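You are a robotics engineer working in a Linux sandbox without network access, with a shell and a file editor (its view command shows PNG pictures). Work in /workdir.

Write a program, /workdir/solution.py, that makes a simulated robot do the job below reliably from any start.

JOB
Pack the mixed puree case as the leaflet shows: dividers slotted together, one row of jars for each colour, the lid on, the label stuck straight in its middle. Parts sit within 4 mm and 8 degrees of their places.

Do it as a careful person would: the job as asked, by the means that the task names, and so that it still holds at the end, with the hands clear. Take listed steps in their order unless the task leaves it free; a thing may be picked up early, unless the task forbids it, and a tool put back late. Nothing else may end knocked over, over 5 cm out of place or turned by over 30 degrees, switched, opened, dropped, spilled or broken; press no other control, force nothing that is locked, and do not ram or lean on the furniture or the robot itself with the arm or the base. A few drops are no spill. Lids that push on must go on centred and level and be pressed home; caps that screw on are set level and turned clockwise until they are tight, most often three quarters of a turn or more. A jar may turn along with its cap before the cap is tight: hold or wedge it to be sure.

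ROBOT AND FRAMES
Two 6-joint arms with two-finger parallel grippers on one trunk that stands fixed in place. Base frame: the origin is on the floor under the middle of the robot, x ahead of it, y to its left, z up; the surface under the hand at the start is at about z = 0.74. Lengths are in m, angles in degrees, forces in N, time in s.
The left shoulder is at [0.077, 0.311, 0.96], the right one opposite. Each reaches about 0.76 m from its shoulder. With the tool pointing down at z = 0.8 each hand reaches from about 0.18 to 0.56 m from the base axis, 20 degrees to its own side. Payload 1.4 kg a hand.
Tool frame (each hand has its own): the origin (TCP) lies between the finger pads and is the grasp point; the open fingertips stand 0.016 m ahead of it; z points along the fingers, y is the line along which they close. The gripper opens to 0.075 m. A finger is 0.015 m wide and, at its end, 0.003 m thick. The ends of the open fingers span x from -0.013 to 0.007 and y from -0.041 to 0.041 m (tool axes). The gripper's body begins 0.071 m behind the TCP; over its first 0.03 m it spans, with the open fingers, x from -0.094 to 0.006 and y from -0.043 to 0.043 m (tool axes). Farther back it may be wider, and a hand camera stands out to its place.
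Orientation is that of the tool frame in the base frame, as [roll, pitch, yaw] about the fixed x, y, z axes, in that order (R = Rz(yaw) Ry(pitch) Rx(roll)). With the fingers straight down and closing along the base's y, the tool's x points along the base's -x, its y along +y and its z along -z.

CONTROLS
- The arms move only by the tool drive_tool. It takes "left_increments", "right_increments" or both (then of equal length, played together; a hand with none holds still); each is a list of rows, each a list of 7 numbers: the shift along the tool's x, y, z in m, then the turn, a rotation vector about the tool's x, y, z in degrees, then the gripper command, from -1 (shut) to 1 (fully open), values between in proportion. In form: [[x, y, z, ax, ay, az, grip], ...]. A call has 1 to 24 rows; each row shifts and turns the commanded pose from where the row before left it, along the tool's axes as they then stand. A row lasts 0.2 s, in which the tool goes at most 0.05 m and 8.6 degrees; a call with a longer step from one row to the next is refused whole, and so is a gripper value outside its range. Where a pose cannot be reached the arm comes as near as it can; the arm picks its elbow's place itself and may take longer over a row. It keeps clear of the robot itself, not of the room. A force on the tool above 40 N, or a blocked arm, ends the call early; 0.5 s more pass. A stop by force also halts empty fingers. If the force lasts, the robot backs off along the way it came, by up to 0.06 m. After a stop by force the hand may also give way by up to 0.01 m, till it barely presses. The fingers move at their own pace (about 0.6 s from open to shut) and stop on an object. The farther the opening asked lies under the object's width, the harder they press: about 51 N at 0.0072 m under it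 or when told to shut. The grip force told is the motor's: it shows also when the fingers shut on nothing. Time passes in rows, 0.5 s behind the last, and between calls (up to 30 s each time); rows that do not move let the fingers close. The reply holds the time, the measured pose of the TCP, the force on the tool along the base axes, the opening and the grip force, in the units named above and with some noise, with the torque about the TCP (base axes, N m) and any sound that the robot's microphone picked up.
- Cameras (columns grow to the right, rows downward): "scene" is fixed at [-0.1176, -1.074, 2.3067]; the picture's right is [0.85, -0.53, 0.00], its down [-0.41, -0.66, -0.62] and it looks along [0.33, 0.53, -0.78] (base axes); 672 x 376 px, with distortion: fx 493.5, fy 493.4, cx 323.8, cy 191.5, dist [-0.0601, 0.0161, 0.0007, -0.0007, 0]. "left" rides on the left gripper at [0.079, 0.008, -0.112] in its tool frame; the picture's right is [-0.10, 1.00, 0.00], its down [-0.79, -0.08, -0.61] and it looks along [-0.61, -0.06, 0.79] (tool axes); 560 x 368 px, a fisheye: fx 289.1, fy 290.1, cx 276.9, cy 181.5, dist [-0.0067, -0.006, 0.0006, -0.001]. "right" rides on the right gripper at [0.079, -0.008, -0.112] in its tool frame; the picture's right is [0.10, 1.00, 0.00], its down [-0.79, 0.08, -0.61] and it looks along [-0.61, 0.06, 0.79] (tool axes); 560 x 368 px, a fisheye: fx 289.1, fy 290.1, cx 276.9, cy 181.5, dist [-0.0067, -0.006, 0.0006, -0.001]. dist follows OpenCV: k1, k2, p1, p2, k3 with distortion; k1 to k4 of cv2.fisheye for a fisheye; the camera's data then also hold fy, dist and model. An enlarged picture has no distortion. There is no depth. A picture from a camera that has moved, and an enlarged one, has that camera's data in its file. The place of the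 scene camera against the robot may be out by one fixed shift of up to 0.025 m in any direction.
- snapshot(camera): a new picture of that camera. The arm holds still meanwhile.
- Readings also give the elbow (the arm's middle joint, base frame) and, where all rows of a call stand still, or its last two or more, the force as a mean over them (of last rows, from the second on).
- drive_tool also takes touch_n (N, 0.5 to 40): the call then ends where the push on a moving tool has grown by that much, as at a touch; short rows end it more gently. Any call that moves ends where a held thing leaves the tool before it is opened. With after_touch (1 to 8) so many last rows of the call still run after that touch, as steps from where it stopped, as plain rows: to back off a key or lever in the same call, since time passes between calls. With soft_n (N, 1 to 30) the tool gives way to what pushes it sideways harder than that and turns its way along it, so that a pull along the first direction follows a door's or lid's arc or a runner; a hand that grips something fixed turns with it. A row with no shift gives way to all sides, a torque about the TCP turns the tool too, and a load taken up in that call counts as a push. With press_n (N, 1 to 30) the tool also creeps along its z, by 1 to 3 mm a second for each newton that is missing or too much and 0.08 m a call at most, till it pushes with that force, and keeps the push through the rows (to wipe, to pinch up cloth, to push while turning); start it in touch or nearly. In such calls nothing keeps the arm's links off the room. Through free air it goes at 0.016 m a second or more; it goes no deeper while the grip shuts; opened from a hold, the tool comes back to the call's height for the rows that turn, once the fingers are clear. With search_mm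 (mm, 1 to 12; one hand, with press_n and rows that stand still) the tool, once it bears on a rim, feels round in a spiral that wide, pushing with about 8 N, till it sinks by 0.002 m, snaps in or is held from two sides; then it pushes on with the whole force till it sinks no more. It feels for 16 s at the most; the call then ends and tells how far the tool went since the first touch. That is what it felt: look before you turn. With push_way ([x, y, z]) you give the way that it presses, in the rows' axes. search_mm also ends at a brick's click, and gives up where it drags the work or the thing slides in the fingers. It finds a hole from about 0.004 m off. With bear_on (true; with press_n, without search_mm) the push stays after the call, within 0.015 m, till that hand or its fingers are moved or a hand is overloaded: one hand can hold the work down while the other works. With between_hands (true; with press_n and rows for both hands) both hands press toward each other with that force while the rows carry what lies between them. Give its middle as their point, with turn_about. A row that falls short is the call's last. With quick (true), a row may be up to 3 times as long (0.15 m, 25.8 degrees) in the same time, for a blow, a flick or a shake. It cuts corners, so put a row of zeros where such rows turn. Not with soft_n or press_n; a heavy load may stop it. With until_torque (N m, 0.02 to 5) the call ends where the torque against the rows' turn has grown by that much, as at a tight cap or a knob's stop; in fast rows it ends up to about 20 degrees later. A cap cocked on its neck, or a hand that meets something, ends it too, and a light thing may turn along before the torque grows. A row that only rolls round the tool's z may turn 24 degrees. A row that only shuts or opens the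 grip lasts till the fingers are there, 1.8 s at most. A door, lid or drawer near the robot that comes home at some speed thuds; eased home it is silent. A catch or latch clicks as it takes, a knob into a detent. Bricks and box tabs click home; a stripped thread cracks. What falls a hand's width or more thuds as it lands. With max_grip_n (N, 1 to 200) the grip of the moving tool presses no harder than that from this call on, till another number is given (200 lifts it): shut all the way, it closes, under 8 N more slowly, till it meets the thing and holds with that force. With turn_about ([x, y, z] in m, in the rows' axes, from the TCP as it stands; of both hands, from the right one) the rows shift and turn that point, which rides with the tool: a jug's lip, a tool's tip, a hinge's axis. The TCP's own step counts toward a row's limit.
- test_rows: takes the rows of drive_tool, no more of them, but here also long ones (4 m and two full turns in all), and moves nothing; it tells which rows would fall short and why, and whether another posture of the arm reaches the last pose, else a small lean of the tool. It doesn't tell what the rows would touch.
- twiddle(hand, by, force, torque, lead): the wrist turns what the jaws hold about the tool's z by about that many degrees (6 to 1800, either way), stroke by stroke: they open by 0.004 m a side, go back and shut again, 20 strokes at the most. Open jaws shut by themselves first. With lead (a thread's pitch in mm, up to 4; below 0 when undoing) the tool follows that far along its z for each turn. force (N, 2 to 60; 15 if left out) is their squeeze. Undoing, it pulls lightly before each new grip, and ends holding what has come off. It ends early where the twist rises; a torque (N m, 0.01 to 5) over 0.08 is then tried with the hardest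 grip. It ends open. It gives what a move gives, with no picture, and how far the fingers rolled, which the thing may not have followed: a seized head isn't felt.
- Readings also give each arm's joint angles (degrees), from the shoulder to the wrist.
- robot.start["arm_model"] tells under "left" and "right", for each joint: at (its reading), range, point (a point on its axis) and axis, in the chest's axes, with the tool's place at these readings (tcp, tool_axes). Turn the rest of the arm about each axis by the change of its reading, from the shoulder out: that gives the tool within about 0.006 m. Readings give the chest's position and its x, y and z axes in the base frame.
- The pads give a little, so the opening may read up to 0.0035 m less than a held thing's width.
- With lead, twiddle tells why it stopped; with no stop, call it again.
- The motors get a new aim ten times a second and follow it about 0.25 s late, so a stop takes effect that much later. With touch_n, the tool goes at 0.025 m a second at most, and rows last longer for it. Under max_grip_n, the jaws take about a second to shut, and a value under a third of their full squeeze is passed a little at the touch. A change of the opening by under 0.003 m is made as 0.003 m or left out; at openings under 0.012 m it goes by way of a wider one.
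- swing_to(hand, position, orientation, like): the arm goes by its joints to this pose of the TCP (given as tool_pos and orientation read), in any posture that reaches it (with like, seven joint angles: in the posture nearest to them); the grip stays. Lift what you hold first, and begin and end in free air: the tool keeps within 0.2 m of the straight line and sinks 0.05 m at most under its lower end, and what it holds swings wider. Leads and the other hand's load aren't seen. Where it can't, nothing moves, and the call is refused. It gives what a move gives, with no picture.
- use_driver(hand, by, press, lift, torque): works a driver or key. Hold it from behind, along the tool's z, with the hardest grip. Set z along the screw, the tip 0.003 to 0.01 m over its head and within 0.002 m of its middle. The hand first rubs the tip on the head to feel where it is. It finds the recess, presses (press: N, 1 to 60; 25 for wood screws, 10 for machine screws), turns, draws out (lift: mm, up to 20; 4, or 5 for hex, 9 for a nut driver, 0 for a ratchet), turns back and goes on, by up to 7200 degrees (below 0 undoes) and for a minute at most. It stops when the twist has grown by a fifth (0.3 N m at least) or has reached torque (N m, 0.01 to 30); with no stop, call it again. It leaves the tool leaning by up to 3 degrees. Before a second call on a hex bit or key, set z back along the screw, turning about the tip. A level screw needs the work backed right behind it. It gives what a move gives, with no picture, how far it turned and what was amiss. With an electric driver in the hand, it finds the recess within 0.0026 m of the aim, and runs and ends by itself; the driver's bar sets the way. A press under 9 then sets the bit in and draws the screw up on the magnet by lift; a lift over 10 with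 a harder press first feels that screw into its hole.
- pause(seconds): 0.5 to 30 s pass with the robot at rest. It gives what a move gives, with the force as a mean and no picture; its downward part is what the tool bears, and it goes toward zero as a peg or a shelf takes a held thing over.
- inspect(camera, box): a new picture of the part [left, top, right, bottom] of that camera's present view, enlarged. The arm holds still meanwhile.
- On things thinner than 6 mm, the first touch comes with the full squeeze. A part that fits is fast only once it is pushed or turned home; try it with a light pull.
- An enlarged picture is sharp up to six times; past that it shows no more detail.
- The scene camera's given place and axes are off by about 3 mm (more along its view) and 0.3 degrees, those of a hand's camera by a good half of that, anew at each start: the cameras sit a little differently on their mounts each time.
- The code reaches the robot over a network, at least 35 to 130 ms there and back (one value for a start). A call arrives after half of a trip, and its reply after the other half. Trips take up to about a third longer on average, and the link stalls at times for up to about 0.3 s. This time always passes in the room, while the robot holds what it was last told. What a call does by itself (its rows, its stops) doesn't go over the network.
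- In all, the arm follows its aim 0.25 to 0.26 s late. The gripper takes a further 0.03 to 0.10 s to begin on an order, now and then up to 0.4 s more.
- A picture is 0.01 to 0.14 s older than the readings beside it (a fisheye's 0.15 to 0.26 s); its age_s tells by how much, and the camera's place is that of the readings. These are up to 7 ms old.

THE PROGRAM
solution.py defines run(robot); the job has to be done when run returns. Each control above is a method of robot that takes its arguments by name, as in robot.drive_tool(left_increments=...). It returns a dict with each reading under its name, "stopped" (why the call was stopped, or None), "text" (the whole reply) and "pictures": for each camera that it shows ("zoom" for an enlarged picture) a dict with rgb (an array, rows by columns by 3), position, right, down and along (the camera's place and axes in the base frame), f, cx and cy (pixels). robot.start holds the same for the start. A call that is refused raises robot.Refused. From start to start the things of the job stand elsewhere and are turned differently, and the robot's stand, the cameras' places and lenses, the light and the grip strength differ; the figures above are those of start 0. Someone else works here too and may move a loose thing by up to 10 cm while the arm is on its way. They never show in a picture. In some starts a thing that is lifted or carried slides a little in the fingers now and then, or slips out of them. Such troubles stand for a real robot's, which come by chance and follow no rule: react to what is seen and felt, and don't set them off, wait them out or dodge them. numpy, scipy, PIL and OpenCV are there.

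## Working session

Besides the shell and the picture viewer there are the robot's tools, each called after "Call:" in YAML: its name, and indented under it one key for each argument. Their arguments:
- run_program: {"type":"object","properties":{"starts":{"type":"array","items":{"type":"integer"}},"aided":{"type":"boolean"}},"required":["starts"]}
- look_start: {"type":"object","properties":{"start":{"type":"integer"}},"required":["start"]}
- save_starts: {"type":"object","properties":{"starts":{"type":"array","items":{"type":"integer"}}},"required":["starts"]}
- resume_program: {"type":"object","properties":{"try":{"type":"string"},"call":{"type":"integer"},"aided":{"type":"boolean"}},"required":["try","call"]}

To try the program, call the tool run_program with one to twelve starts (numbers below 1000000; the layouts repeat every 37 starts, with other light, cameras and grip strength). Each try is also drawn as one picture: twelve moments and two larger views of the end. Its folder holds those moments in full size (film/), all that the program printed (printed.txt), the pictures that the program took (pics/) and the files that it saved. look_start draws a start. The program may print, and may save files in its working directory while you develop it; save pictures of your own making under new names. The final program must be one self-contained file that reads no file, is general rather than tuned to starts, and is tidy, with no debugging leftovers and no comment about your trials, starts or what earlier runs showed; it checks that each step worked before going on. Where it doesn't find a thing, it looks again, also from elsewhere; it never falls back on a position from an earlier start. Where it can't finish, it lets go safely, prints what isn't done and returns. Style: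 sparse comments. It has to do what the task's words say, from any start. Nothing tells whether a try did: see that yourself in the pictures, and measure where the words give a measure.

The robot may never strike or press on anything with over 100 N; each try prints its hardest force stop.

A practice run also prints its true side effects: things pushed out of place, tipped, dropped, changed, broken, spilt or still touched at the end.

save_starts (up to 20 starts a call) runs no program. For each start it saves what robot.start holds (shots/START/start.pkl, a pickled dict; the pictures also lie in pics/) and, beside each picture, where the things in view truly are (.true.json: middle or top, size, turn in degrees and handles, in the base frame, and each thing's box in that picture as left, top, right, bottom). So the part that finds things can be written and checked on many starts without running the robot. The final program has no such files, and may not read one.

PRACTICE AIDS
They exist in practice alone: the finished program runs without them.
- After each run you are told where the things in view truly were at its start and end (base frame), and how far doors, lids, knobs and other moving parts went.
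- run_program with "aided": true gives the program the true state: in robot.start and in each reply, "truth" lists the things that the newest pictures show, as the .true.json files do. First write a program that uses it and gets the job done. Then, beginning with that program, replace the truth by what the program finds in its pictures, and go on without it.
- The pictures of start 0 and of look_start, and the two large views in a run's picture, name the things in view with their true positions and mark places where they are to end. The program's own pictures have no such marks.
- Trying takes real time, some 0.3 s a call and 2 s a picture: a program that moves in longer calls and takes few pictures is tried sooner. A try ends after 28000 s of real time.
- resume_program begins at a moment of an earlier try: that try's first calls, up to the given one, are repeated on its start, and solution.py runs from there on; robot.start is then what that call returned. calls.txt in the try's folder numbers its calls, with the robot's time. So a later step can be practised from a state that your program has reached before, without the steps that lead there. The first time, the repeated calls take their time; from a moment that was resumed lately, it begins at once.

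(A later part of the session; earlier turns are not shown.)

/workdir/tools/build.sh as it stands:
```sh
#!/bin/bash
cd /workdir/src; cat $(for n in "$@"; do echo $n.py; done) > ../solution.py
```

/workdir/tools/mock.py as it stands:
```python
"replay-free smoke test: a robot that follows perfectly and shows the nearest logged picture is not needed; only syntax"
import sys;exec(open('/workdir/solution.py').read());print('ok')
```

```bash
cd /workdir; ls; ls tools | head -80; cat tools/b.sh; wc -l src/*.py
```

```text
calib.pkl
final_069.py
layouts
pairs.pkl
pics
runs
shots
solution.py
src
start0
tools
b.sh
both.sh
brief.sh
build.sh
cal.py
calib.py
dev.py
dims.py
e1.py
ed.py
final.py
lab.sh
mklay.py
mkpairs.py
mock.py
mont.py
ov.py
pics.py
reach.py
res.sh
sim.py
simall.sh
st.py
stubs.py
t_arr.py
t_body.py
t_body2.py
t_body3.py
t_cal.py
t_cal2.py
t_cal3.py
t_case.py
t_cnt.py
t_d.py
t_drop.py
t_f.py
t_face.py
t_find.py
t_fing.py
t_fing2.py
t_flip.py
t_g.py
t_gap.py
t_gap2.py
t_gap3.py
t_held.py
t_inside.py
t_jar.py
t_jar2.py
t_lab.py
t_lab069.py
t_label.py
t_label2.py
t_label3.py
t_lay.py
t_lid.py
t_lid2.py
t_lid3.py
t_m.py
t_map.py
t_map2.py
t_moved.py
t_p.py
t_packed.py
t_pin.py
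t_pin2.py
t_pin3.py
t_rack.py
t_rel.py
t_res.py
t_right.py
t_self.py
t_self2.py
t_self3.py
t_self4.py
t_sl.py
t_sl2.py
t_slide.py
t_slip.py
t_stray.py
cd /workdir; tools/build.sh kin view track shot arm world find models room stray bench strips jars lid label shift right job "$@" dbg && python3 tools/mock.py
   232 src/arm.py
   453 src/bench.py
    71 src/dbg.py
    57 src/find.py
     5 src/head.py
   190 src/jars.py
    98 src/job.py
   108 src/kin.py
   212 src/label.py
   224 src/lid.py
   266 src/models.py
   172 src/right.py
    96 src/room.py
   205 src/shift.py
   128 src/shot.py
    65 src/stray.py
   150 src/strips.py
   113 src/track.py
    32 src/view.py
    87 src/world.py
    30 src/x0.py
    81 src/x1.py
    34 src/x2.py
     0 src/x3.py
    22 src/x4.py
    11 src/x5.py
    39 src/x6.py
    40 src/xb.py
    24 src/xh.py
    32 src/xk.py
    11 src/xl.py
    37 src/xm.py
    26 src/xp.py
    29 src/xq.py
     9 src/xr.py
    44 src/xs.py
    42 src/xt.py
    42 src/xv.py
  3517 total
```

```bash
cd /workdir; tools/b.sh x3; wc -l solution.py; python -c "import ast;ast.parse(open('solution.py').read())"; cat tools/final.py
```

```text
ok
2959 solution.py
import ast,re,sys,collections
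parts='head kin view track shot arm world find models room stray bench strips jars lid label shift right job'.split()
text=''.join(open('/workdir/src/%s.py'%p).read() for p in parts)
text=''.join(l for l in text.splitlines(True) if not re.match(r'\s*(LOG\(|if .*: LOG\()',l))
assert 'LOG' not in text
out=sys.argv[1] if len(sys.argv)>1 else '/workdir/solution.py'
open(out,'w').write(text)
tree=ast.parse(text)
loads=collections.Counter()
for n in ast.walk(tree):
    if isinstance(n,ast.Name) and isinstance(n.ctx,ast.Load): loads[n.id]+=1
    if isinstance(n,ast.Attribute) and isinstance(n.ctx,ast.Load): loads['.'+n.attr]+=1
    if isinstance(n,ast.Constant) and isinstance(n.value,str): loads['"'+n.value]+=1
for n in tree.body:
    names=[]
    if isinstance(n,(ast.FunctionDef,ast.ClassDef)): names=[n.name]
    elif isinstance(n,(ast.Import,ast.ImportFrom)): names=[a.asname or a.name for a in n.names]
    elif isinstance(n,ast.Assign): names=[m.id for t in n.targets for m in ast.walk(t) if isinstance(m,ast.Name)]
    for x in names:
        if not loads[x] and x!='run': print('unused global',x)
    if isinstance(n,ast.ClassDef):
        for m in n.body:
            ns=[m.name] if isinstance(m,ast.FunctionDef) else [k.id for t in getattr(m,'targets',[]) for k in ast.walk(t) if isinstance(k,ast.Name)]
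            for x in ns:
                if not loads['.'+x] and not x.startswith('__'): print('unused member',n.name,x, loads[x])
for n in ast.walk(tree):
    if isinstance(n,ast.Attribute) and isinstance(n.ctx,ast.Store) and not loads['.'+n.attr]: print('unused attr',n.attr,n.lineno)
    if isinstance(n,ast.Dict):
        for k in n.keys:
            if isinstance(k,ast.Constant) and isinstance(k.value,str) and loads['"'+k.value]<2: print('key once',k.value,k.lineno)
    if isinstance(n,ast.FunctionDef):
        L={m.id for m in ast.walk(n) if isinstance(m,ast.Name) and isinstance(m.ctx,ast.Load)}
        S={m.id for m in ast.walk(n) if isinstance(m,ast.Name) and isinstance(m.ctx,ast.Store)}|{a.arg for a in n.args.args}
        for x in S-L-{'_','self'}: print('unused local',n.name,x,n.lineno)
lines=text.splitlines()
print(len(lines),'lines; longest',max(map(len,lines)),'over 125:',sum(len(l)>125 for l in lines),'over 130:',sum(len(l)>130 for l in lines))
```

Call:
run_program:
  starts: [64,65,66,67,68,69,70,71,72,73,124,125]

```text
start 64: the program ran to its end; ended at 1564 s after 1035 calls; force stops 0; side effects: none; picture: runs/075_start64/film.png
truly, at the start (base frame, m): puree case middle [0.453, -0.101, 0.777], turned -94.0 degrees; long divider strip middle [0.278, -0.322, 0.772], turned -93.0 degrees; long divider strip middle [0.308, -0.324, 0.772], turned -93.0 degrees; short divider strip middle [0.338, -0.326, 0.773], turned -93.0 degrees; short divider strip middle [0.368, -0.328, 0.773], turned -93.0 degrees; short divider strip middle [0.398, -0.329, 0.773], turned -93.0 degrees; puree jar middle [0.519, 0.45, 0.774], turned -60.0 degrees; puree jar middle [0.547, 0.189, 0.774], turned -168.0 degrees; puree jar middle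 [0.381, 0.18, 0.774], turned 24.0 degrees; puree jar middle [0.605, -0.116, 0.774], turned 26.0 degrees; puree jar middle [0.28, 0.166, 0.774], turned 168.0 degrees; puree jar middle [0.583, 0.1, 0.774], turned 113.0 degrees; puree jar middle [0.42, 0.459, 0.774], turned -46.0 degrees; puree jar middle [0.478, 0.11, 0.774], turned 73.0 degrees; puree jar middle [0.543, 0.305, 0.774], turned 172.0 degrees; puree jar middle [0.308, 0.267, 0.774], turned -40.0 degrees
truly, at the end (base frame, m): puree case middle [0.455, -0.101, 0.777], turned -94.0 degrees; case lid middle [0.454, -0.102, 0.804], turned -94.0 degrees; case label middle [0.454, -0.103, 0.818], turned -93.0 degrees; strip holder middle [0.34, -0.326, 0.752], turned -93.0 degrees; nozzle cap middle [0.402, 0.625, 0.749], turned -55.0 degrees; nozzle cap middle [0.332, 0.665, 0.749], turned -95.0 degrees; nozzle cap middle [0.402, 0.71, 0.749], turned -75.0 degrees; nozzle cap middle [0.332, 0.75, 0.749], turned -115.0 degrees; lid rest middle [0.603, -0.377, 0.767], turned -91.0 degrees

start 65: the program ran to its end; ended at 1599 s after 1074 calls; force stops 0; side effects: none; picture: runs/075_start65/film.png
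truly, at the start (base frame, m): puree case middle [0.407, -0.043, 0.777], turned -92.0 degrees; long divider strip middle [0.236, -0.331, 0.772], turned -89.0 degrees; long divider strip middle [0.266, -0.33, 0.772], turned -89.0 degrees; short divider strip middle [0.296, -0.33, 0.773], turned -89.0 degrees; short divider strip middle [0.326, -0.329, 0.773], turned -89.0 degrees; short divider strip middle [0.356, -0.328, 0.773], turned -89.0 degrees; puree jar middle [0.447, 0.441, 0.774], turned 19.0 degrees; puree jar middle [0.352, 0.432, 0.774], turned -169.0 degrees; puree jar middle [0.272, 0.226, 0.774], turned -10.0 degrees; puree jar middle [0.301, 0.151, 0.774], turned -5.0 degrees; puree jar middle [0.252, 0.48, 0.774], turned -68.0 degrees; puree jar middle [0.549, -0.017, 0.774], turned 103.0 degrees; puree jar middle [0.407, 0.323, 0.774], turned 154.0 degrees; puree jar middle [0.214, 0.09, 0.774], turned 142.0 degrees; puree jar middle [0.557, 0.134, 0.774], turned 128.0 degrees; puree jar middle [0.324, 0.355, 0.774], turned 164.0 degrees
truly, at the end (base frame, m): puree case middle [0.407, -0.044, 0.777], turned -93.0 degrees; case lid middle [0.409, -0.043, 0.804], turned -93.0 degrees; case label middle [0.409, -0.044, 0.818], turned -93.0 degrees; strip holder middle [0.3, -0.329, 0.752], turned -89.0 degrees; lid rest middle [0.534, -0.342, 0.767], turned -98.0 degrees; label feeder middle [0.591, 0.371, 0.777], turned -102.0 degrees

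start 66: the program ran to its end; ended at 1776 s after 1140 calls; force stops 0; side effects: none; picture: runs/075_start66/film.png
truly, at the start (base frame, m): puree case middle [0.457, -0.068, 0.777], turned -95.0 degrees; long divider strip middle [0.294, -0.341, 0.772], turned -97.0 degrees; long divider strip middle [0.323, -0.345, 0.772], turned -97.0 degrees; short divider strip middle [0.353, -0.348, 0.773], turned -97.0 degrees; short divider strip middle [0.383, -0.352, 0.773], turned -97.0 degrees; short divider strip middle [0.413, -0.355, 0.773], turned -97.0 degrees; puree jar middle [0.416, 0.361, 0.774], turned 107.0 degrees; puree jar middle [0.43, 0.273, 0.774], turned -137.0 degrees; puree jar middle [0.301, 0.176, 0.774], turned -68.0 degrees; puree jar middle [0.302, -0.04, 0.774], turned 133.0 degrees; puree jar middle [0.318, 0.39, 0.774], turned 132.0 degrees; puree jar middle [0.611, 0.115, 0.774], turned -118.0 degrees; puree jar middle [0.528, 0.412, 0.774], turned 114.0 degrees; puree jar middle [0.303, 0.057, 0.774], turned -55.0 degrees; puree jar middle [0.619, 0.438, 0.774], turned -19.0 degrees; puree jar middle [0.331, 0.3, 0.774], turned -54.0 degrees
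truly, at the end (base frame, m): puree case middle [0.462, -0.067, 0.777], turned -89.0 degrees; case lid middle [0.462, -0.066, 0.804], turned -89.0 degrees; case label middle [0.463, -0.066, 0.818], turned -90.0 degrees; strip holder middle [0.356, -0.349, 0.752], turned -97.0 degrees; lid rest middle [0.548, -0.35, 0.767], turned -93.0 degrees

start 67: the program ran to its end; ended at 1776 s after 1188 calls; force stops 0; side effects: none; picture: runs/075_start67/film.png
truly, at the start (base frame, m): puree case middle [0.379, -0.026, 0.777], turned -89.0 degrees; long divider strip middle [0.277, -0.284, 0.772], turned -89.0 degrees; long divider strip middle [0.307, -0.284, 0.772], turned -89.0 degrees; short divider strip middle [0.337, -0.283, 0.773], turned -89.0 degrees; short divider strip middle [0.367, -0.283, 0.773], turned -89.0 degrees; short divider strip middle [0.397, -0.282, 0.773], turned -89.0 degrees; puree jar middle [0.427, 0.417, 0.774], turned 31.0 degrees; puree jar middle [0.42, 0.194, 0.774], turned -62.0 degrees; puree jar middle [0.565, 0.152, 0.774], turned 119.0 degrees; puree jar middle [0.25, 0.231, 0.774], turned 91.0 degrees; puree jar middle [0.347, 0.384, 0.774], turned -89.0 degrees; puree jar middle [0.556, 0.49, 0.774], turned -78.0 degrees; puree jar middle [0.324, 0.153, 0.774], turned 72.0 degrees; puree jar middle [0.549, 0.041, 0.774], turned 157.0 degrees; puree jar middle [0.363, 0.294, 0.774], turned -162.0 degrees; puree jar middle [0.262, 0.324, 0.774], turned -23.0 degrees
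truly, at the end (base frame, m): puree case middle [0.483, -0.026, 0.777], turned -91.0 degrees; case lid middle [0.485, -0.025, 0.804], turned -91.0 degrees; case label middle [0.485, -0.024, 0.818], turned -91.0 degrees; strip holder middle [0.34, -0.283, 0.752], turned -89.0 degrees; nozzle cap middle [0.352, 0.675, 0.749], turned -55.0 degrees; lid rest middle [0.534, -0.344, 0.767], turned -87.0 degrees; nozzle cap middle [0.282, 0.715, 0.749], turned -95.0 degrees; label feeder middle [0.606, 0.356, 0.777], turned -95.0 degrees; nozzle cap middle [0.352, 0.76, 0.749], turned -75.0 degrees; nozzle cap middle [0.282, 0.8, 0.749], turned -115.0 degrees

start 68: the program ran to its end; ended at 1573 s after 1047 calls; force stops 0; side effects: none; picture: runs/075_start68/film.png
truly, at the start (base frame, m): puree case middle [0.616, -0.096, 0.777], turned -172.0 degrees; long divider strip middle [0.402, -0.399, 0.772], turned -89.0 degrees; long divider strip middle [0.432, -0.399, 0.772], turned -89.0 degrees; short divider strip middle [0.462, -0.398, 0.773], turned -89.0 degrees; short divider strip middle [0.492, -0.398, 0.773], turned -89.0 degrees; short divider strip middle [0.522, -0.397, 0.773], turned -89.0 degrees; puree jar middle [0.484, 0.404, 0.774], turned -85.0 degrees; puree jar middle [0.531, 0.284, 0.774], turned -70.0 degrees; puree jar middle [0.411, -0.181, 0.774], turned 144.0 degrees; puree jar middle [0.515, 0.1, 0.774], turned 165.0 degrees; puree jar middle [0.381, 0.487, 0.774], turned -169.0 degrees; puree jar middle [0.692, 0.15, 0.774], turned 170.0 degrees; puree jar middle [0.42, 0.324, 0.774], turned 118.0 degrees; puree jar middle [0.508, 0.179, 0.774], turned 103.0 degrees; puree jar middle [0.629, 0.337, 0.774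], turned 82.0 degrees; puree jar middle [0.422, 0.181, 0.774], turned 156.0 degrees
truly, at the end (base frame, m): puree case middle [0.489, -0.034, 0.777], turned 162.0 degrees; case lid middle [0.49, -0.033, 0.804], turned -18.0 degrees; case label middle [0.49, -0.034, 0.818], turned 164.0 degrees; strip holder middle [0.463, -0.398, 0.752], turned -89.0 degrees; nozzle cap middle [0.432, 0.665, 0.749], turned -95.0 degrees; nozzle cap middle [0.502, 0.625, 0.749], turned -55.0 degrees; nozzle cap middle [0.432, 0.75, 0.749], turned -115.0 degrees; nozzle cap middle [0.502, 0.71, 0.749], turned -75.0 degrees; lid rest middle [0.651, -0.365, 0.767], turned -93.0 degrees

start 69: the program ran to its end; ended at 1529 s after 1027 calls; force stops 0; side effects: none; picture: runs/075_start69/film.png
truly, at the start (base frame, m): puree case middle [0.448, 0.007, 0.777], turned 3.0 degrees; long divider strip middle [0.364, -0.254, 0.772], turned -89.0 degrees; long divider strip middle [0.394, -0.253, 0.772], turned -89.0 degrees; short divider strip middle [0.424, -0.252, 0.773], turned -89.0 degrees; short divider strip middle [0.454, -0.252, 0.773], turned -89.0 degrees; short divider strip middle [0.484, -0.251, 0.773], turned -89.0 degrees; puree jar middle [0.373, 0.572, 0.774], turned 176.0 degrees; puree jar middle [0.679, 0.087, 0.774], turned -120.0 degrees; puree jar middle [0.69, 0.22, 0.774], turned 113.0 degrees; puree jar middle [0.517, 0.566, 0.774], turned 71.0 degrees; puree jar middle [0.402, 0.375, 0.774], turned 131.0 degrees; puree jar middle [0.524, 0.219, 0.774], turned 54.0 degrees; puree jar middle [0.564, 0.392, 0.774], turned -92.0 degrees; puree jar middle [0.338, 0.207, 0.774], turned -56.0 degrees; puree jar middle [0.45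, 0.463, 0.774], turned 148.0 degrees; puree jar middle [0.429, 0.209, 0.774], turned 83.0 degrees
truly, at the end (base frame, m): puree case middle [0.449, 0.0, 0.777], turned 1.0 degrees; case lid middle [0.451, 0.001, 0.804], turned 1.0 degrees; case label middle [0.45, 0.001, 0.818], turned -178.0 degrees; strip holder middle [0.426, -0.252, 0.752], turned -88.0 degrees; nozzle cap middle [0.452, 0.725, 0.749], turned -55.0 degrees; nozzle cap middle [0.382, 0.765, 0.749], turned -95.0 degrees; lid rest middle [0.622, -0.299, 0.767], turned -88.0 degrees

start 70: the program ran to its end; ended at 1748 s after 1087 calls; force stops 0; side effects: none; picture: runs/075_start70/film.png
truly, at the start (base frame, m): puree case middle [0.401, -0.135, 0.777], turned -83.0 degrees; long divider strip middle [0.246, -0.442, 0.772], turned -91.0 degrees; long divider strip middle [0.276, -0.442, 0.772], turned -91.0 degrees; short divider strip middle [0.306, -0.443, 0.773], turned -91.0 degrees; short divider strip middle [0.336, -0.443, 0.773], turned -91.0 degrees; short divider strip middle [0.366, -0.443, 0.773], turned -91.0 degrees; puree jar middle [0.469, 0.358, 0.774], turned -33.0 degrees; puree jar middle [0.446, 0.227, 0.774], turned 108.0 degrees; puree jar middle [0.252, 0.128, 0.774], turned 97.0 degrees; puree jar middle [0.578, -0.135, 0.774], turned 180.0 degrees; puree jar middle [0.268, 0.392, 0.774], turned 96.0 degrees; puree jar middle [0.46, 0.1, 0.774], turned -168.0 degrees; puree jar middle [0.578, -0.061, 0.774], turned -91.0 degrees; puree jar middle [0.227, -0.058, 0.774], turned -34.0 degrees; puree jar middle [0.353, 0.402, 0.774], turned 42.0 degrees; puree jar middle [0.257, 0.298, 0.774], turned 118.0 degrees
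truly, at the end (base frame, m): puree case middle [0.302, -0.107, 0.777], turned -107.0 degrees; case lid middle [0.302, -0.106, 0.804], turned 73.0 degrees; case label middle [0.303, -0.106, 0.818], turned -107.0 degrees; strip holder middle [0.306, -0.443, 0.752], turned -91.0 degrees; nozzle cap middle [0.352, 0.575, 0.749], turned -55.0 degrees; nozzle cap middle [0.282, 0.615, 0.749], turned -95.0 degrees; lid rest middle [0.511, -0.441, 0.767], turned -96.0 degrees; nozzle cap middle [0.352, 0.66, 0.749], turned -75.0 degrees; nozzle cap middle [0.282, 0.7, 0.749], turned -115.0 degrees

start 71: the program ran to its end; ended at 1720 s after 1127 calls; force stops 0; side effects: none; picture: runs/075_start71/film.png
truly, at the start (base frame, m): puree case middle [0.441, 0.003, 0.777], turned 177.0 degrees; long divider strip middle [0.277, -0.296, 0.772], turned -90.0 degrees; long divider strip middle [0.307, -0.296, 0.772], turned -90.0 degrees; short divider strip middle [0.337, -0.296, 0.773], turned -90.0 degrees; short divider strip middle [0.367, -0.296, 0.773], turned -90.0 degrees; short divider strip middle [0.397, -0.296, 0.773], turned -90.0 degrees; puree jar middle [0.605, 0.501, 0.774], turned 133.0 degrees; puree jar middle [0.507, 0.273, 0.774], turned 16.0 degrees; puree jar middle [0.389, 0.291, 0.774], turned 42.0 degrees; puree jar middle [0.645, 0.123, 0.774], turned 164.0 degrees; puree jar middle [0.403, 0.383, 0.774], turned 155.0 degrees; puree jar middle [0.473, 0.155, 0.774], turned -64.0 degrees; puree jar middle [0.475, 0.47, 0.774], turned 108.0 degrees; puree jar middle [0.311, 0.154, 0.774], turned -157.0 degrees; puree jar middle [0.591, 0.2, 0.774], turned -95.0 degrees; puree jar middle [0.38, 0.478, 0.774],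 turned 147.0 degrees
truly, at the end (base frame, m): puree case middle [0.441, 0.001, 0.777], turned 177.0 degrees; case lid middle [0.442, 0.002, 0.804], turned -3.0 degrees; case label middle [0.441, 0.003, 0.818], turned 178.0 degrees; strip holder middle [0.341, -0.296, 0.752], turned -90.0 degrees; nozzle cap middle [0.402, 0.675, 0.749], turned -55.0 degrees; lid rest middle [0.547, -0.371, 0.767], turned -88.0 degrees; nozzle cap middle [0.332, 0.715, 0.749], turned -95.0 degrees; nozzle cap middle [0.402, 0.76, 0.749], turned -75.0 degrees; nozzle cap middle [0.332, 0.8, 0.749], turned -115.0 degrees

start 72: the program ran to its end; ended at 1631 s after 1136 calls; force stops 0; side effects: none; picture: runs/075_start72/film.png
truly, at the start (base frame, m): puree case middle [0.458, -0.009, 0.777], turned -180.0 degrees; long divider strip middle [0.288, -0.249, 0.772], turned -90.0 degrees; long divider strip middle [0.318, -0.249, 0.772], turned -90.0 degrees; short divider strip middle [0.348, -0.249, 0.773], turned -90.0 degrees; short divider strip middle [0.378, -0.249, 0.773], turned -90.0 degrees; short divider strip middle [0.408, -0.249, 0.773], turned -90.0 degrees; puree jar middle [0.606, 0.535, 0.774], turned 22.0 degrees; puree jar middle [0.352, 0.568, 0.774], turned 37.0 degrees; puree jar middle [0.313, 0.218, 0.774], turned 142.0 degrees; puree jar middle [0.364, 0.132, 0.774], turned 180.0 degrees; puree jar middle [0.317, 0.459, 0.774], turned -73.0 degrees; puree jar middle [0.442, 0.181, 0.774], turned -64.0 degrees; puree jar middle [0.408, 0.435, 0.774], turned -52.0 degrees; puree jar middle [0.511, 0.285, 0.774], turned 6.0 degrees; puree jar middle [0.601, 0.301, 0.774], turned 178.0 degrees; puree jar middle [0.318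, 0.367, 0.774], turned -39.0 degrees
truly, at the end (base frame, m): puree case middle [0.467, 0.025, 0.777], turned 163.0 degrees; case lid middle [0.469, 0.025, 0.804], turned -17.0 degrees; case label middle [0.469, 0.025, 0.818], turned 164.0 degrees; strip holder middle [0.35, -0.249, 0.752], turned -90.0 degrees; lid rest middle [0.552, -0.253, 0.767], turned -91.0 degrees

start 73: the program ran to its end; ended at 1227 s after 694 calls; force stops 1, the hardest at 42 N; side effects: none; picture: runs/075_start73/film.png
truly, at the start (base frame, m): puree case middle [0.578, -0.075, 0.777], turned -90.0 degrees; long divider strip middle [0.354, -0.326, 0.772], turned -84.0 degrees; long divider strip middle [0.383, -0.323, 0.772], turned -84.0 degrees; short divider strip middle [0.413, -0.319, 0.773], turned -84.0 degrees; short divider strip middle [0.443, -0.316, 0.773], turned -84.0 degrees; short divider strip middle [0.473, -0.313, 0.773], turned -84.0 degrees; puree jar middle [0.651, 0.407, 0.774], turned -66.0 degrees; puree jar middle [0.58, 0.309, 0.774], turned -178.0 degrees; puree jar middle [0.377, 0.129, 0.774], turned -66.0 degrees; puree jar middle [0.541, 0.098, 0.774], turned 167.0 degrees; puree jar middle [0.482, 0.183, 0.774], turned -91.0 degrees; puree jar middle [0.654, 0.096, 0.774], turned 19.0 degrees; puree jar middle [0.485, 0.306, 0.774], turned 146.0 degrees; puree jar middle [0.403, -0.108, 0.774], turned -109.0 degrees; puree jar middle [0.382, 0.464, 0.774], turned -148.0 degrees; puree jar middle [0.387, 0.216, 0.774], turned -51.0 degrees
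truly, at the end (base frame, m): puree case middle [0.561, -0.172, 0.777], turned -105.0 degrees; long divider strip middle [0.589, -0.178, 0.77], turned 75.0 degrees; long divider strip middle [0.371, -0.35, 0.788], turned -77.0 degrees; short divider strip middle [0.397, -0.352, 0.773], turned -93.0 degrees; short divider strip middle [0.428, -0.353, 0.773], turned -93.0 degrees; short divider strip middle [0.457, -0.362, 0.773], turned -93.0 degrees; puree jar middle [0.651, 0.407, 0.774], turned -66.0 degrees; puree jar middle [0.58, 0.309, 0.774], turned -178.0 degrees; puree jar middle [0.377, 0.129, 0.774], turned -66.0 degrees; puree jar middle [0.386, 0.362, 0.774], turned -136.0 degrees; puree jar middle [0.482, 0.183, 0.774], turned -91.0 degrees; puree jar middle [0.513, 0.401, 0.774], turned 51.0 degrees; puree jar middle [0.485, 0.306, 0.774], turned 146.0 degrees; puree jar middle [0.403, -0.108, 0.774], turned -109.0 degrees; puree jar middle [0.382, 0.464, 0.774], turned -148.0 degrees; puree jar middle [0.387, 0.216, 0.774], turned -51.0 degrees
Not done: long strip 2, short strip 1, short strip 2, short strip 3, purple jar 1, purple jar 2, purple jar 3, purple jar 4, green jar 1, green jar 2, green jar 3, green jar 4, orange jar 1, orange jar 2, orange jar 3, orange jar 4, lid, label. Gave up because a pose is out of reach.

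start 124: the program ran to its end; ended at 1787 s after 1128 calls; force stops 0; side effects: none; picture: runs/075_start124/film.png
truly, at the start (base frame, m): puree case middle [0.584, -0.188, 0.777], turned -97.0 degrees; long divider strip middle [0.394, -0.468, 0.772], turned -86.0 degrees; long divider strip middle [0.424, -0.466, 0.772], turned -86.0 degrees; short divider strip middle [0.454, -0.464, 0.773], turned -86.0 degrees; short divider strip middle [0.484, -0.461, 0.773], turned -86.0 degrees; short divider strip middle [0.514, -0.459, 0.773], turned -86.0 degrees; puree jar middle [0.541, 0.273, 0.774], turned 27.0 degrees; puree jar middle [0.428, 0.363, 0.774], turned -132.0 degrees; puree jar middle [0.511, 0.099, 0.774], turned 173.0 degrees; puree jar middle [0.409, -0.258, 0.774], turned -125.0 degrees; puree jar middle [0.429, 0.235, 0.774], turned 24.0 degrees; puree jar middle [0.639, 0.189, 0.774], turned 114.0 degrees; puree jar middle [0.416, 0.15, 0.774], turned 80.0 degrees; puree jar middle [0.404, -0.03, 0.774], turned 144.0 degrees; puree jar middle [0.746, 0.341, 0.774], turned 53.0 degrees; puree jar middle [0.594, 0.075, 0.774], turned -173.0 degrees
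truly, at the end (base frame, m): puree case middle [0.466, -0.188, 0.777], turned -73.0 degrees; case lid middle [0.468, -0.188, 0.804], turned -73.0 degrees; case label middle [0.467, -0.187, 0.818], turned -74.0 degrees; strip holder middle [0.455, -0.464, 0.752], turned -86.0 degrees; lid rest middle [0.643, -0.475, 0.767], turned -90.0 degrees

start 125: the program ran to its end; ended at 1588 s after 1048 calls; force stops 0; side effects: none; picture: runs/075_start125/film.png
truly, at the start (base frame, m): puree case middle [0.401, -0.051, 0.777], turned -88.0 degrees; long divider strip middle [0.24, -0.299, 0.772], turned -100.0 degrees; long divider strip middle [0.269, -0.304, 0.772], turned -100.0 degrees; short divider strip middle [0.299, -0.309, 0.773], turned -100.0 degrees; short divider strip middle [0.328, -0.315, 0.773], turned -100.0 degrees; short divider strip middle [0.358, -0.32, 0.773], turned -100.0 degrees; puree jar middle [0.432, 0.235, 0.774], turned -135.0 degrees; puree jar middle [0.337, 0.394, 0.774], turned -156.0 degrees; puree jar middle [0.287, 0.53, 0.774], turned -69.0 degrees; puree jar middle [0.248, -0.021, 0.774], turned 36.0 degrees; puree jar middle [0.393, 0.506, 0.774], turned 81.0 degrees; puree jar middle [0.605, 0.104, 0.774], turned -173.0 degrees; puree jar middle [0.342, 0.314, 0.774], turned 10.0 degrees; puree jar middle [0.272, 0.166, 0.774], turned -146.0 degrees; puree jar middle [0.447, 0.347, 0.774], turned 121.0 degrees; puree jar middle [0.487, 0.491, 0.774], turned 0.0 degrees
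truly, at the end (base frame, m): puree case middle [0.43, -0.056, 0.777], turned -65.0 degrees; case lid middle [0.431, -0.055, 0.804], turned -65.0 degrees; case label middle [0.431, -0.055, 0.818], turned -65.0 degrees; strip holder middle [0.304, -0.31, 0.752], turned -101.0 degrees; nozzle cap middle [0.352, 0.675, 0.749], turned -55.0 degrees; lid rest middle [0.52, -0.357, 0.767], turned -79.0 degrees; nozzle cap middle [0.282, 0.715, 0.749], turned -95.0 degrees; nozzle cap middle [0.352, 0.76, 0.749], turned -75.0 degrees; nozzle cap middle [0.282, 0.8, 0.749], turned -115.0 degrees; label feeder middle [0.629, 0.354, 0.777], turned -98.0 degrees
```

```bash
cd /workdir; for s in 64 65 66 67 68 69 70 71 72 73 124 125; do echo "== $s"; grep " note trouble" runs/075_start$s/log.txt | cut -c1-150; done; grep -n " note " runs/075_start73/log.txt | cut -c1-200 | head -70
```

```text
== 64
#132/842 note trouble the case is not seen under the lid
== 65
== 66
#93/565 note trouble the green jar 2 slipped out
#135/803 note trouble the orange jar 3 slipped out
#166/942 note trouble the case is not seen under the lid
== 67
#135/829 note trouble the orange jar 3 slipped out
== 68
== 69
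== 70
#77/425 note trouble the purple jar 2 is not where it was
== 71
#52/305 note trouble the purple jar 3 slipped out
#130/780 note trouble the orange jar 4 slipped out
== 72
== 73
#28/79 note trouble the orange jar 4 slipped out
#52/162 note trouble the place of the long strip 1 is out of reach
#87/417 note trouble the long strip 2 is caught on its way
#94/518 note trouble the long strip 2 is caught on its way
#104/640 note trouble a pose is out of reach
#106/654 note trouble a pose is out of reach
#108/662 note trouble a pose is out of reach
#110/670 note trouble a pose is out of reach
#112/678 note trouble a pose is out of reach
#112/681 note trouble stopped in row 24 (right hand): the force on the tool passed its limit at 42 N (the readings are from after the stop); the comma
== 124
#132/841 note trouble the orange jar 2 is not where it was
== 125
191:#28/79 note loose orange jar 4 0
192:#28/79 note lost orange jar 4 the orange jar 4 came loose
194:#28/79 note trouble the orange jar 4 slipped out
422:#42/115 note stray orange jar 4 0.5205 (0.6162 0.1462 0.7655|[137.9  90.    0. ])
440:#45/123 note sighted orange jar 4 0.6486 (0.5666 0.0982 0.7655|[-45.5  90.    0. ])
441:#45/123 note righting left (0.5756 0.1113 0.7731|[160.   -1.9  46.2]) (-0.0076 0.0028 0.0157|[  0. -88. 160.]) 0.071
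443:#46/132 note set down [375. 350. 740.] [  0.  -90.  -92.1]
450:#49/145 note sighted orange jar 4 0.6402 (0.4123 0.3544 0.7655|[169.7  90.    0. ])
451:#49/145 note righting left (0.3398 0.3412 0.7714|[ 180.    22.  -169.7]) (-0.0059 0.0000 0.0737|[180. -68.  -0.]) 0.064
453:#50/151 note set down [375. 375. 740.] [-110.   -16.   -68.3]
457:#52/162 note trouble the place of the long strip 1 is out of reach
605:#67/200 note slide right (0.5683 -0.0764 0.7400|[ 0.   0.  89.8]) (0.5396 -0.0446 0.7400|[ 0.   0.  89.9]) (0.0789 0.0860 0.0736|[180.  40. 180.])
632:#78/256 note caught long strip 1 0.06572 0
678:#87/328 note caught long strip 2 0.06086 0
691:#87/345 note caught long strip 2 0.05628 2.5
722:#87/380 note caught long strip 2 0.01929 -2.5
732:#87/394 note caught long strip 2 0.01475 5
742:#87/408 note caught long strip 2 0.01614 -5
743:#87/409 note pin (0.4519 0.0450 0.8311|[180.  40. 147.])
744:#87/417 note trouble the long strip 2 is caught on its way
781:#94/460 note caught long strip 2 0.04195 0
791:#94/474 note caught long strip 2 0.03749 2.5
802:#94/489 note caught long strip 2 0.0178 -2.5
809:#94/500 note caught long strip 2 0.01956 5
817:#94/512 note caught long strip 2 0.01694 -5
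818:#94/513 note pin (0.4777 -0.0193 0.8289|[180.   56.  112.1])
819:#94/518 note trouble the long strip 2 is caught on its way
857:#104/562 note caught long strip 2 0.02151 0
887:#104/595 note caught long strip 2 0.01731 2.5
895:#104/607 note caught long strip 2 0.01934 -2.5
904:#104/620 note caught long strip 2 0.01762 5
915:#104/635 note caught long strip 2 0.01863 -5
916:#104/636 note pin (0.4758 -0.0644 0.8289|[-180.    56.   108.3])
917:#104/640 note trouble a pose is out of reach
922:#106/654 note trouble a pose is out of reach
926:#108/662 note trouble a pose is out of reach
930:#110/670 note trouble a pose is out of reach
934:#112/678 note trouble a pose is out of reach
937:#112/681 note trouble stopped in row 24 (right hand): the force on the tool passed its limit at 42 N (the readings are from after the stop); the commanded pose is now the measured one
```

View /workdir/runs/075_start73/film.png

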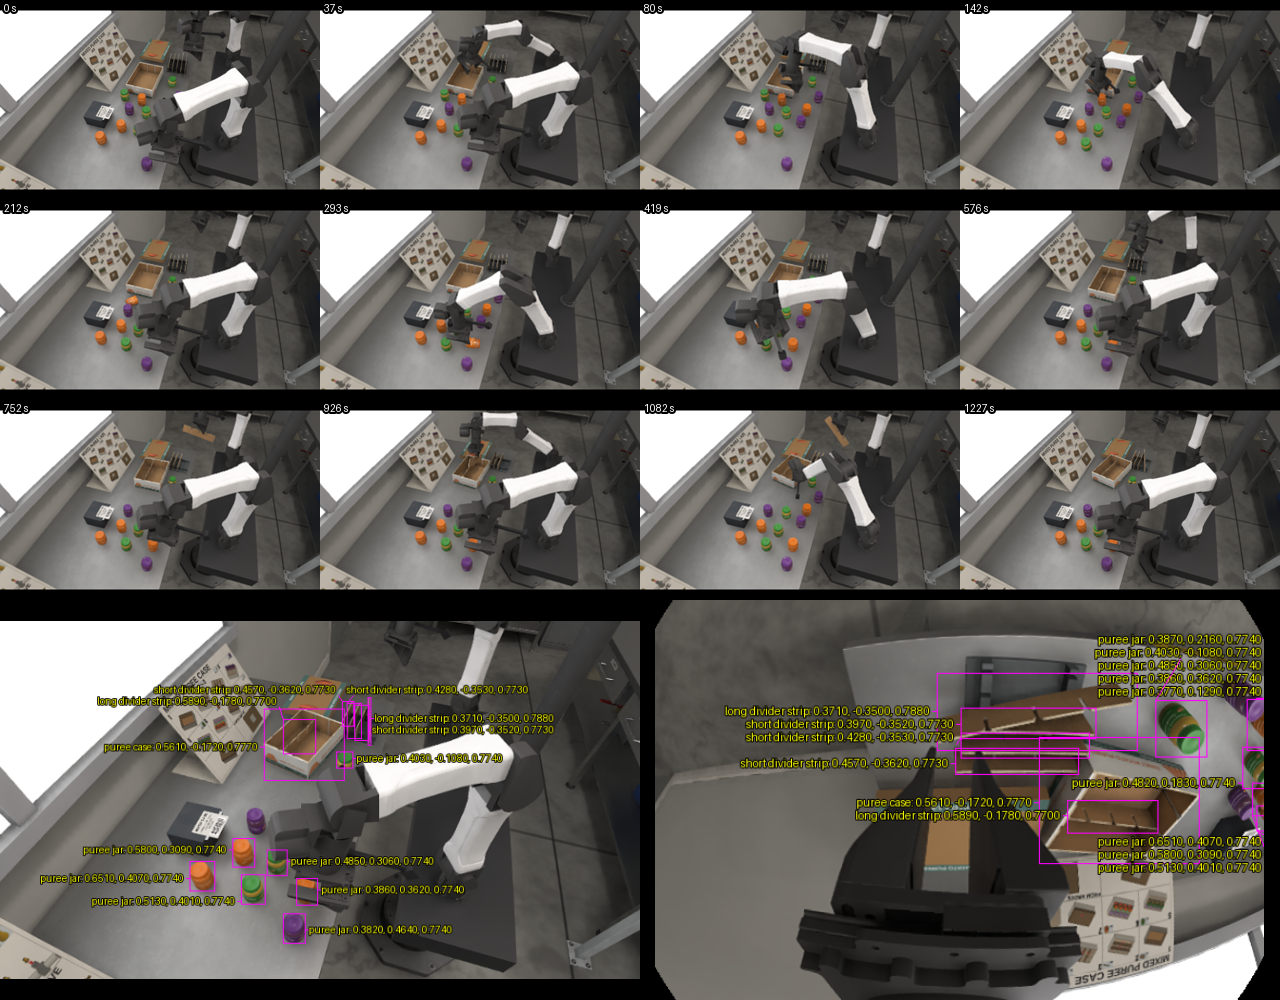

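```bash
cd /workdir; cat src/strips.py src/job.py
```

```text
SIDEWAYS = (0, .0025, -.0025, .005, -.005)
IN_PINCH, TURNED = np.diag([.003, .001, .005, .005, .06, .005]) ** 2, np.linspace(-.4, .4, 9)


class Dividers(Bench):
    """Takes the strips from their rack and slots them into the case."""

    def seat(self, strip):
        c = self.case
        if strip.long:
            return pose([0, (strip.index - .5) * c.PITCH, c.FLOOR + strip.h])
        return pose([(strip.index - 3) * c.PITCH, 0, c.FLOOR + strip.h], rz(np.pi / 2))

    def strip_seats(self, strip, G):
        """The strip's poses in the case that a hand at G on it can reach, the best first."""
        arm, C = self.right, self.where(self.case)
        seats = [T for T in (self.seat(strip), self.seat(strip) @ HALF_TURN) if self.reaches(arm, C @ T @ G, .09)
                 and self.fits(arm, self.room(arm, [strip], True), C @ T @ G, .012, .003)]
        return sorted(seats, key=lambda T: -arm.solve(raised(C @ T @ G, .05))[1])

    def plan_strip(self, strip):
        """The hand's poses on a strip that also reach its place, the best first."""
        arm, start = self.right, self.where(strip)
        room = self.room(arm, [strip], alone=True)
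        options = [(abs(tilt - 13) / 15 + back / .04, tilt, back) for tilt in range(0, 51, 5)
                   for back in ((.016, .0285, .04, .075) if strip.long else (.005, .057))]
        for (rise, margin), (_, tilt, back) in product(((.085, .06), (.045, .01)), sorted(options)):
            G = pose([-back, 0, -.017], aim(0, D(tilt))) @ inv(TIP)
            if not self.strip_seats(strip, G):
                continue
            grips = [F @ G for F in (pose(), HALF_TURN)
                     if self.reaches(arm, start @ F @ G, rise, margin) and self.fits(arm, room, start @ F @ G, .02, .003)]
            if grips:
                return sorted(grips, key=lambda G: -arm.solve(start @ G)[1])
        return []

    def fetch_strip(self, strip):
        arm = self.right
        arm.fingers(.075)
        self.confirm(arm, self.rack, self.look(arm, self.where(strip)[:3, 3], .2, 0, 28))
        grips = self.plan_strip(strip)
        if not grips:
            raise Trouble(f'the place of the {strip.name} is out of reach')
        G = grips[0]
        arm.fingers(.02)
        self.travel(arm, raised(self.where(strip) @ G, .04))
        T = self.last_look(arm, self.rack, .35) @ strip.in_rack @ G
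        arm.line(T, .008)
        arm.settle(T, .0012)
        if not .001 < arm.fingers(0, 50, 4) < .005:
            arm.fingers(.02)
            raise Trouble(f'the fingers missed the {strip.name}')
        self.take(arm, strip)
        self.strip_grip = arm.in_hand
        self.rack.strips.remove(strip)
        rise = .075 if self.reaches(arm, T, .08, .01) else .04
        arm.came = [raised(T, .04), T, raised(T, rise)]
        arm.line(raised(arm.tool(), rise), .012)

    def watch_strip(self, strip):
        """The other hand measures from the side how the held strip has turned in the fingers."""
        arm, eye = self.right, self.left
        middle = apply(inv(self.where(self.case)) @ arm.tool(), arm.in_hand[:3, 3])
        if self.stand_by(eye, self.case, middle, (.27, 0, 40), lambda: [arm.tool()]):
            if self.watch(arm, self.picture(eye), Face(strip, arm.tool(), arm.in_hand), IN_PINCH, TURNED):
                arm.first = self.picture(arm), arm.in_hand
            elif self.troubles < 2:
                raise Trouble(f'the {strip.name} is not seen in the hand')
        self.park(eye)

    def draw_out(self):
        """Pull a caught strip out while the other hand holds the case down by its rim."""
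        arm, other, T = self.right, self.left, raised(self.right.tool(), .05)
        rim = [[s * x, t * y, Case.H] for x, y in ((.1165, .06), (.085, .086), (.028, .086)) for s in (1, -1) for t in (1, -1)]
        points = sorted(apply(self.where(self.case), rim), key=lambda P: reach(P, ['left']))
        other.line(self.poise(other, points[:6], .01, self.room(other, [self.case, *self.packed], coming=[T])), .003, 3)
        arm.line(T, .004)

    def slot_strip(self, strip):
        """Dip the near end in, move it to its wall, then level the strip and lower it."""
        arm, rim = self.right, self.case.H - self.case.FLOOR
        seat = max((self.seat(strip) @ F for F in (pose(), HALF_TURN)),
                   key=lambda T: arm.solve(raised(self.where(self.case) @ T @ inv(self.strip_grip), .05))[1])
        near = np.sign(self.strip_grip[0, 0])
        corner = pose([near * strip.a, 0, -strip.h])

        def goal(height, side=0., out=.0005, lean=0.):
            T = self.where(self.case) @ seat @ corner @ pose([near * out, side, height], ry(near * lean))
            return T @ inv(corner) @ inv(arm.in_hand)

        def dipped(height, side=0., out=-.002):
            return goal(height, side, out, .021 / (2 * strip.a))
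        for _ in range(4):
            self.travel(arm, dipped(rim + .016 + .03 * self.reaches(arm, dipped(rim + .016), .03, .01)))
            self.measure_held(self.picture(arm))
            if self.troubles or strip.slid:
                self.watch_strip(strip)
            arm.line(dipped(rim + .016), .008)
            self.line_up(arm)
            if not strip.slid:
                break
        point = apply(arm.in_hand, corner[:3, 3])
        try:
            side = self.feel_down(arm, dipped, (rim + .008, rim - .006, rim - .01), point, SIDEWAYS, .003)
            arm.through([dipped(rim - .011, side, .002), goal(rim - .014, side, .002)], .003)
            self.feel_down(arm, goal, (rim - .015, .01, 0), arm.in_hand[:3, 3], SIDEWAYS)
        except Caught:
            self.draw_out()
            raise
        self.let_go(arm, .014)
        self.packed[strip] = seat
        self.cal.loosen('case')
        arm.line(raised(arm.tool(), .07), .012)

    def seated(self, strip):
        """Whether the strip is seen standing in its grooves; it is pressed down if not."""
        arm = self.right
        arm.fingers(.075)
        for turn in (0, 40, -40):
            shot = self.look(arm, self.where(self.case)[:3, 3] + [0, 0, .06], .22, turn, 25)
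            self.confirm(arm, self.case, shot)
            T = self.where(self.case) @ self.seat(strip)
            if strip.shows_top(shot, T, .0015):
                return True
            if strip.shows_top(shot, raised(T, .008), .006):
                self.press(apply(T, [[x * strip.a, 0, 0] for x in (-.4, .4)]), .003)
        return False

    def find_strip(self, strip):
        """A strip that has left the fingers stands in its rack again, or in its grooves."""
        shot = self.look(self.right, self.where(self.rack)[:3, 3] + [0, 0, .05], .2, 0, 28)
        if strip.shows_top(shot, self.where(self.rack) @ strip.in_rack, .002):
            self.rack.strips.insert(0, strip)
        elif self.seated(strip):
            self.packed[strip] = self.seat(strip)
        else:
            raise Trouble(f'the {strip.name} is neither in its rack nor in its place')

    def pack_strip(self):
        strip = next(s for s in self.strips if s not in self.packed)
        if strip in self.rack.strips:
            self.fetch_strip(strip)
        if not self.right.held:
            return self.find_strip(strip)
        self.slot_strip(strip)
        if not self.seated(strip):
            del self.packed[strip]
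            raise Trouble(f'the {strip.name} is not seen in its place')


class Job(Righting):
    def get_clear(self):
        for arm in sorted(self.arms.values(), key=lambda arm: arm.tool()[2, 3], reverse=self.troubles % 3 < 2):
            self.withdraw(arm)
            self.park(arm)

    def look_again(self):
        free = [arm for arm in (self.right, self.left) if not arm.held]
        close, wide = [], []
        for arm in free:
            arm.fingers(.075)
            self.cal.loosen('case', .004, .03)
            close += self.circle(arm, self.case, [(0, 33, .26), (20, 25, .24)])
            if len(free) == 2:
                wide += self.tour(arm, WIDE + MORE[:2] if self.troubles < 3 else WIDE + MORE)
            self.park(arm)
        if wide:
            self.count_cells(close)
            self.count_jars(close + wide)
            self.find_strays(close + wide)

    def take_stock(self):
        """Look at whatever is unknown or may have changed, and make room for the work."""
        if self.troubles:
            self.get_clear()
        if self.lid_on:
            return
        if self.surveyed:
            self.look_again()
        else:
            self.survey()
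        busy = self.left.held or self.right.held
        if not (self.strays or busy and self.troubles in (3, 5)):
            self.arrange()
        if not (self.strays or busy):
            self.unblock()

    def undone(self):
        parts = [thing.name for thing in self.strips + self.jars if thing not in self.packed]
        return parts + ['lid'] * (not self.closed) + ['label'] * (not self.stuck)

    def next_step(self):
        if any(isinstance(arm.held, Jar) for arm in self.arms.values()):
            return self.unload_jar
        if self.strays and not self.right.held:
            return self.right_jar
        if any(strip not in self.packed for strip in self.strips):
            return self.pack_strip
        if any(jar not in self.packed for jar in self.jars):
            return self.pack_jar
        return self.stick_label if self.closed else self.close_case

    def attempt(self, step):
        """Run a step; gives what went wrong, if anything."""
        try:
            step()
        except (RuntimeError, ValueError, LookupError, TypeError, cv2.error, self.robot.Refused) as why:
            LOG('note', 'trouble', str(why) if isinstance(why, Trouble) else traceback.format_exc())
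            return str(why) or 'an unforeseen fault'
        return None

    def work(self):
        """Take the steps in their order; after trouble, take stock and go on. Gives the reason for giving up."""
        why, fewest = not self.surveyed, 99
        for _ in range(90):
            LOG('state', self)
            why = why and self.attempt(self.take_stock) or self.attempt(self.next_step())
            if self.stuck:
                return None
            if why:
                self.troubles += 1
            elif len(self.undone()) < fewest:
                self.troubles, self.tried, fewest = 0, [], len(self.undone())
            if self.troubles > 6:
                return why
        return 'the work does not get on'

    def finish(self):
        """Set down what is held, and take both hands away."""
        for troubles in range(3):
            self.troubles = troubles
            self.attempt(self.get_clear)
            for arm in self.arms.values():
                if arm.held:
                    self.attempt(lambda: self.put_back(arm))
            if not (self.attempt(self.get_clear) or self.left.held or self.right.held):
                return


def run(robot):
    job = Job(robot)
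    LOG('job', job)
    why = job.work()
    job.finish()
    if why:
        print(f'Not done: {", ".join(job.undone())}. Gave up because {why}.')
```

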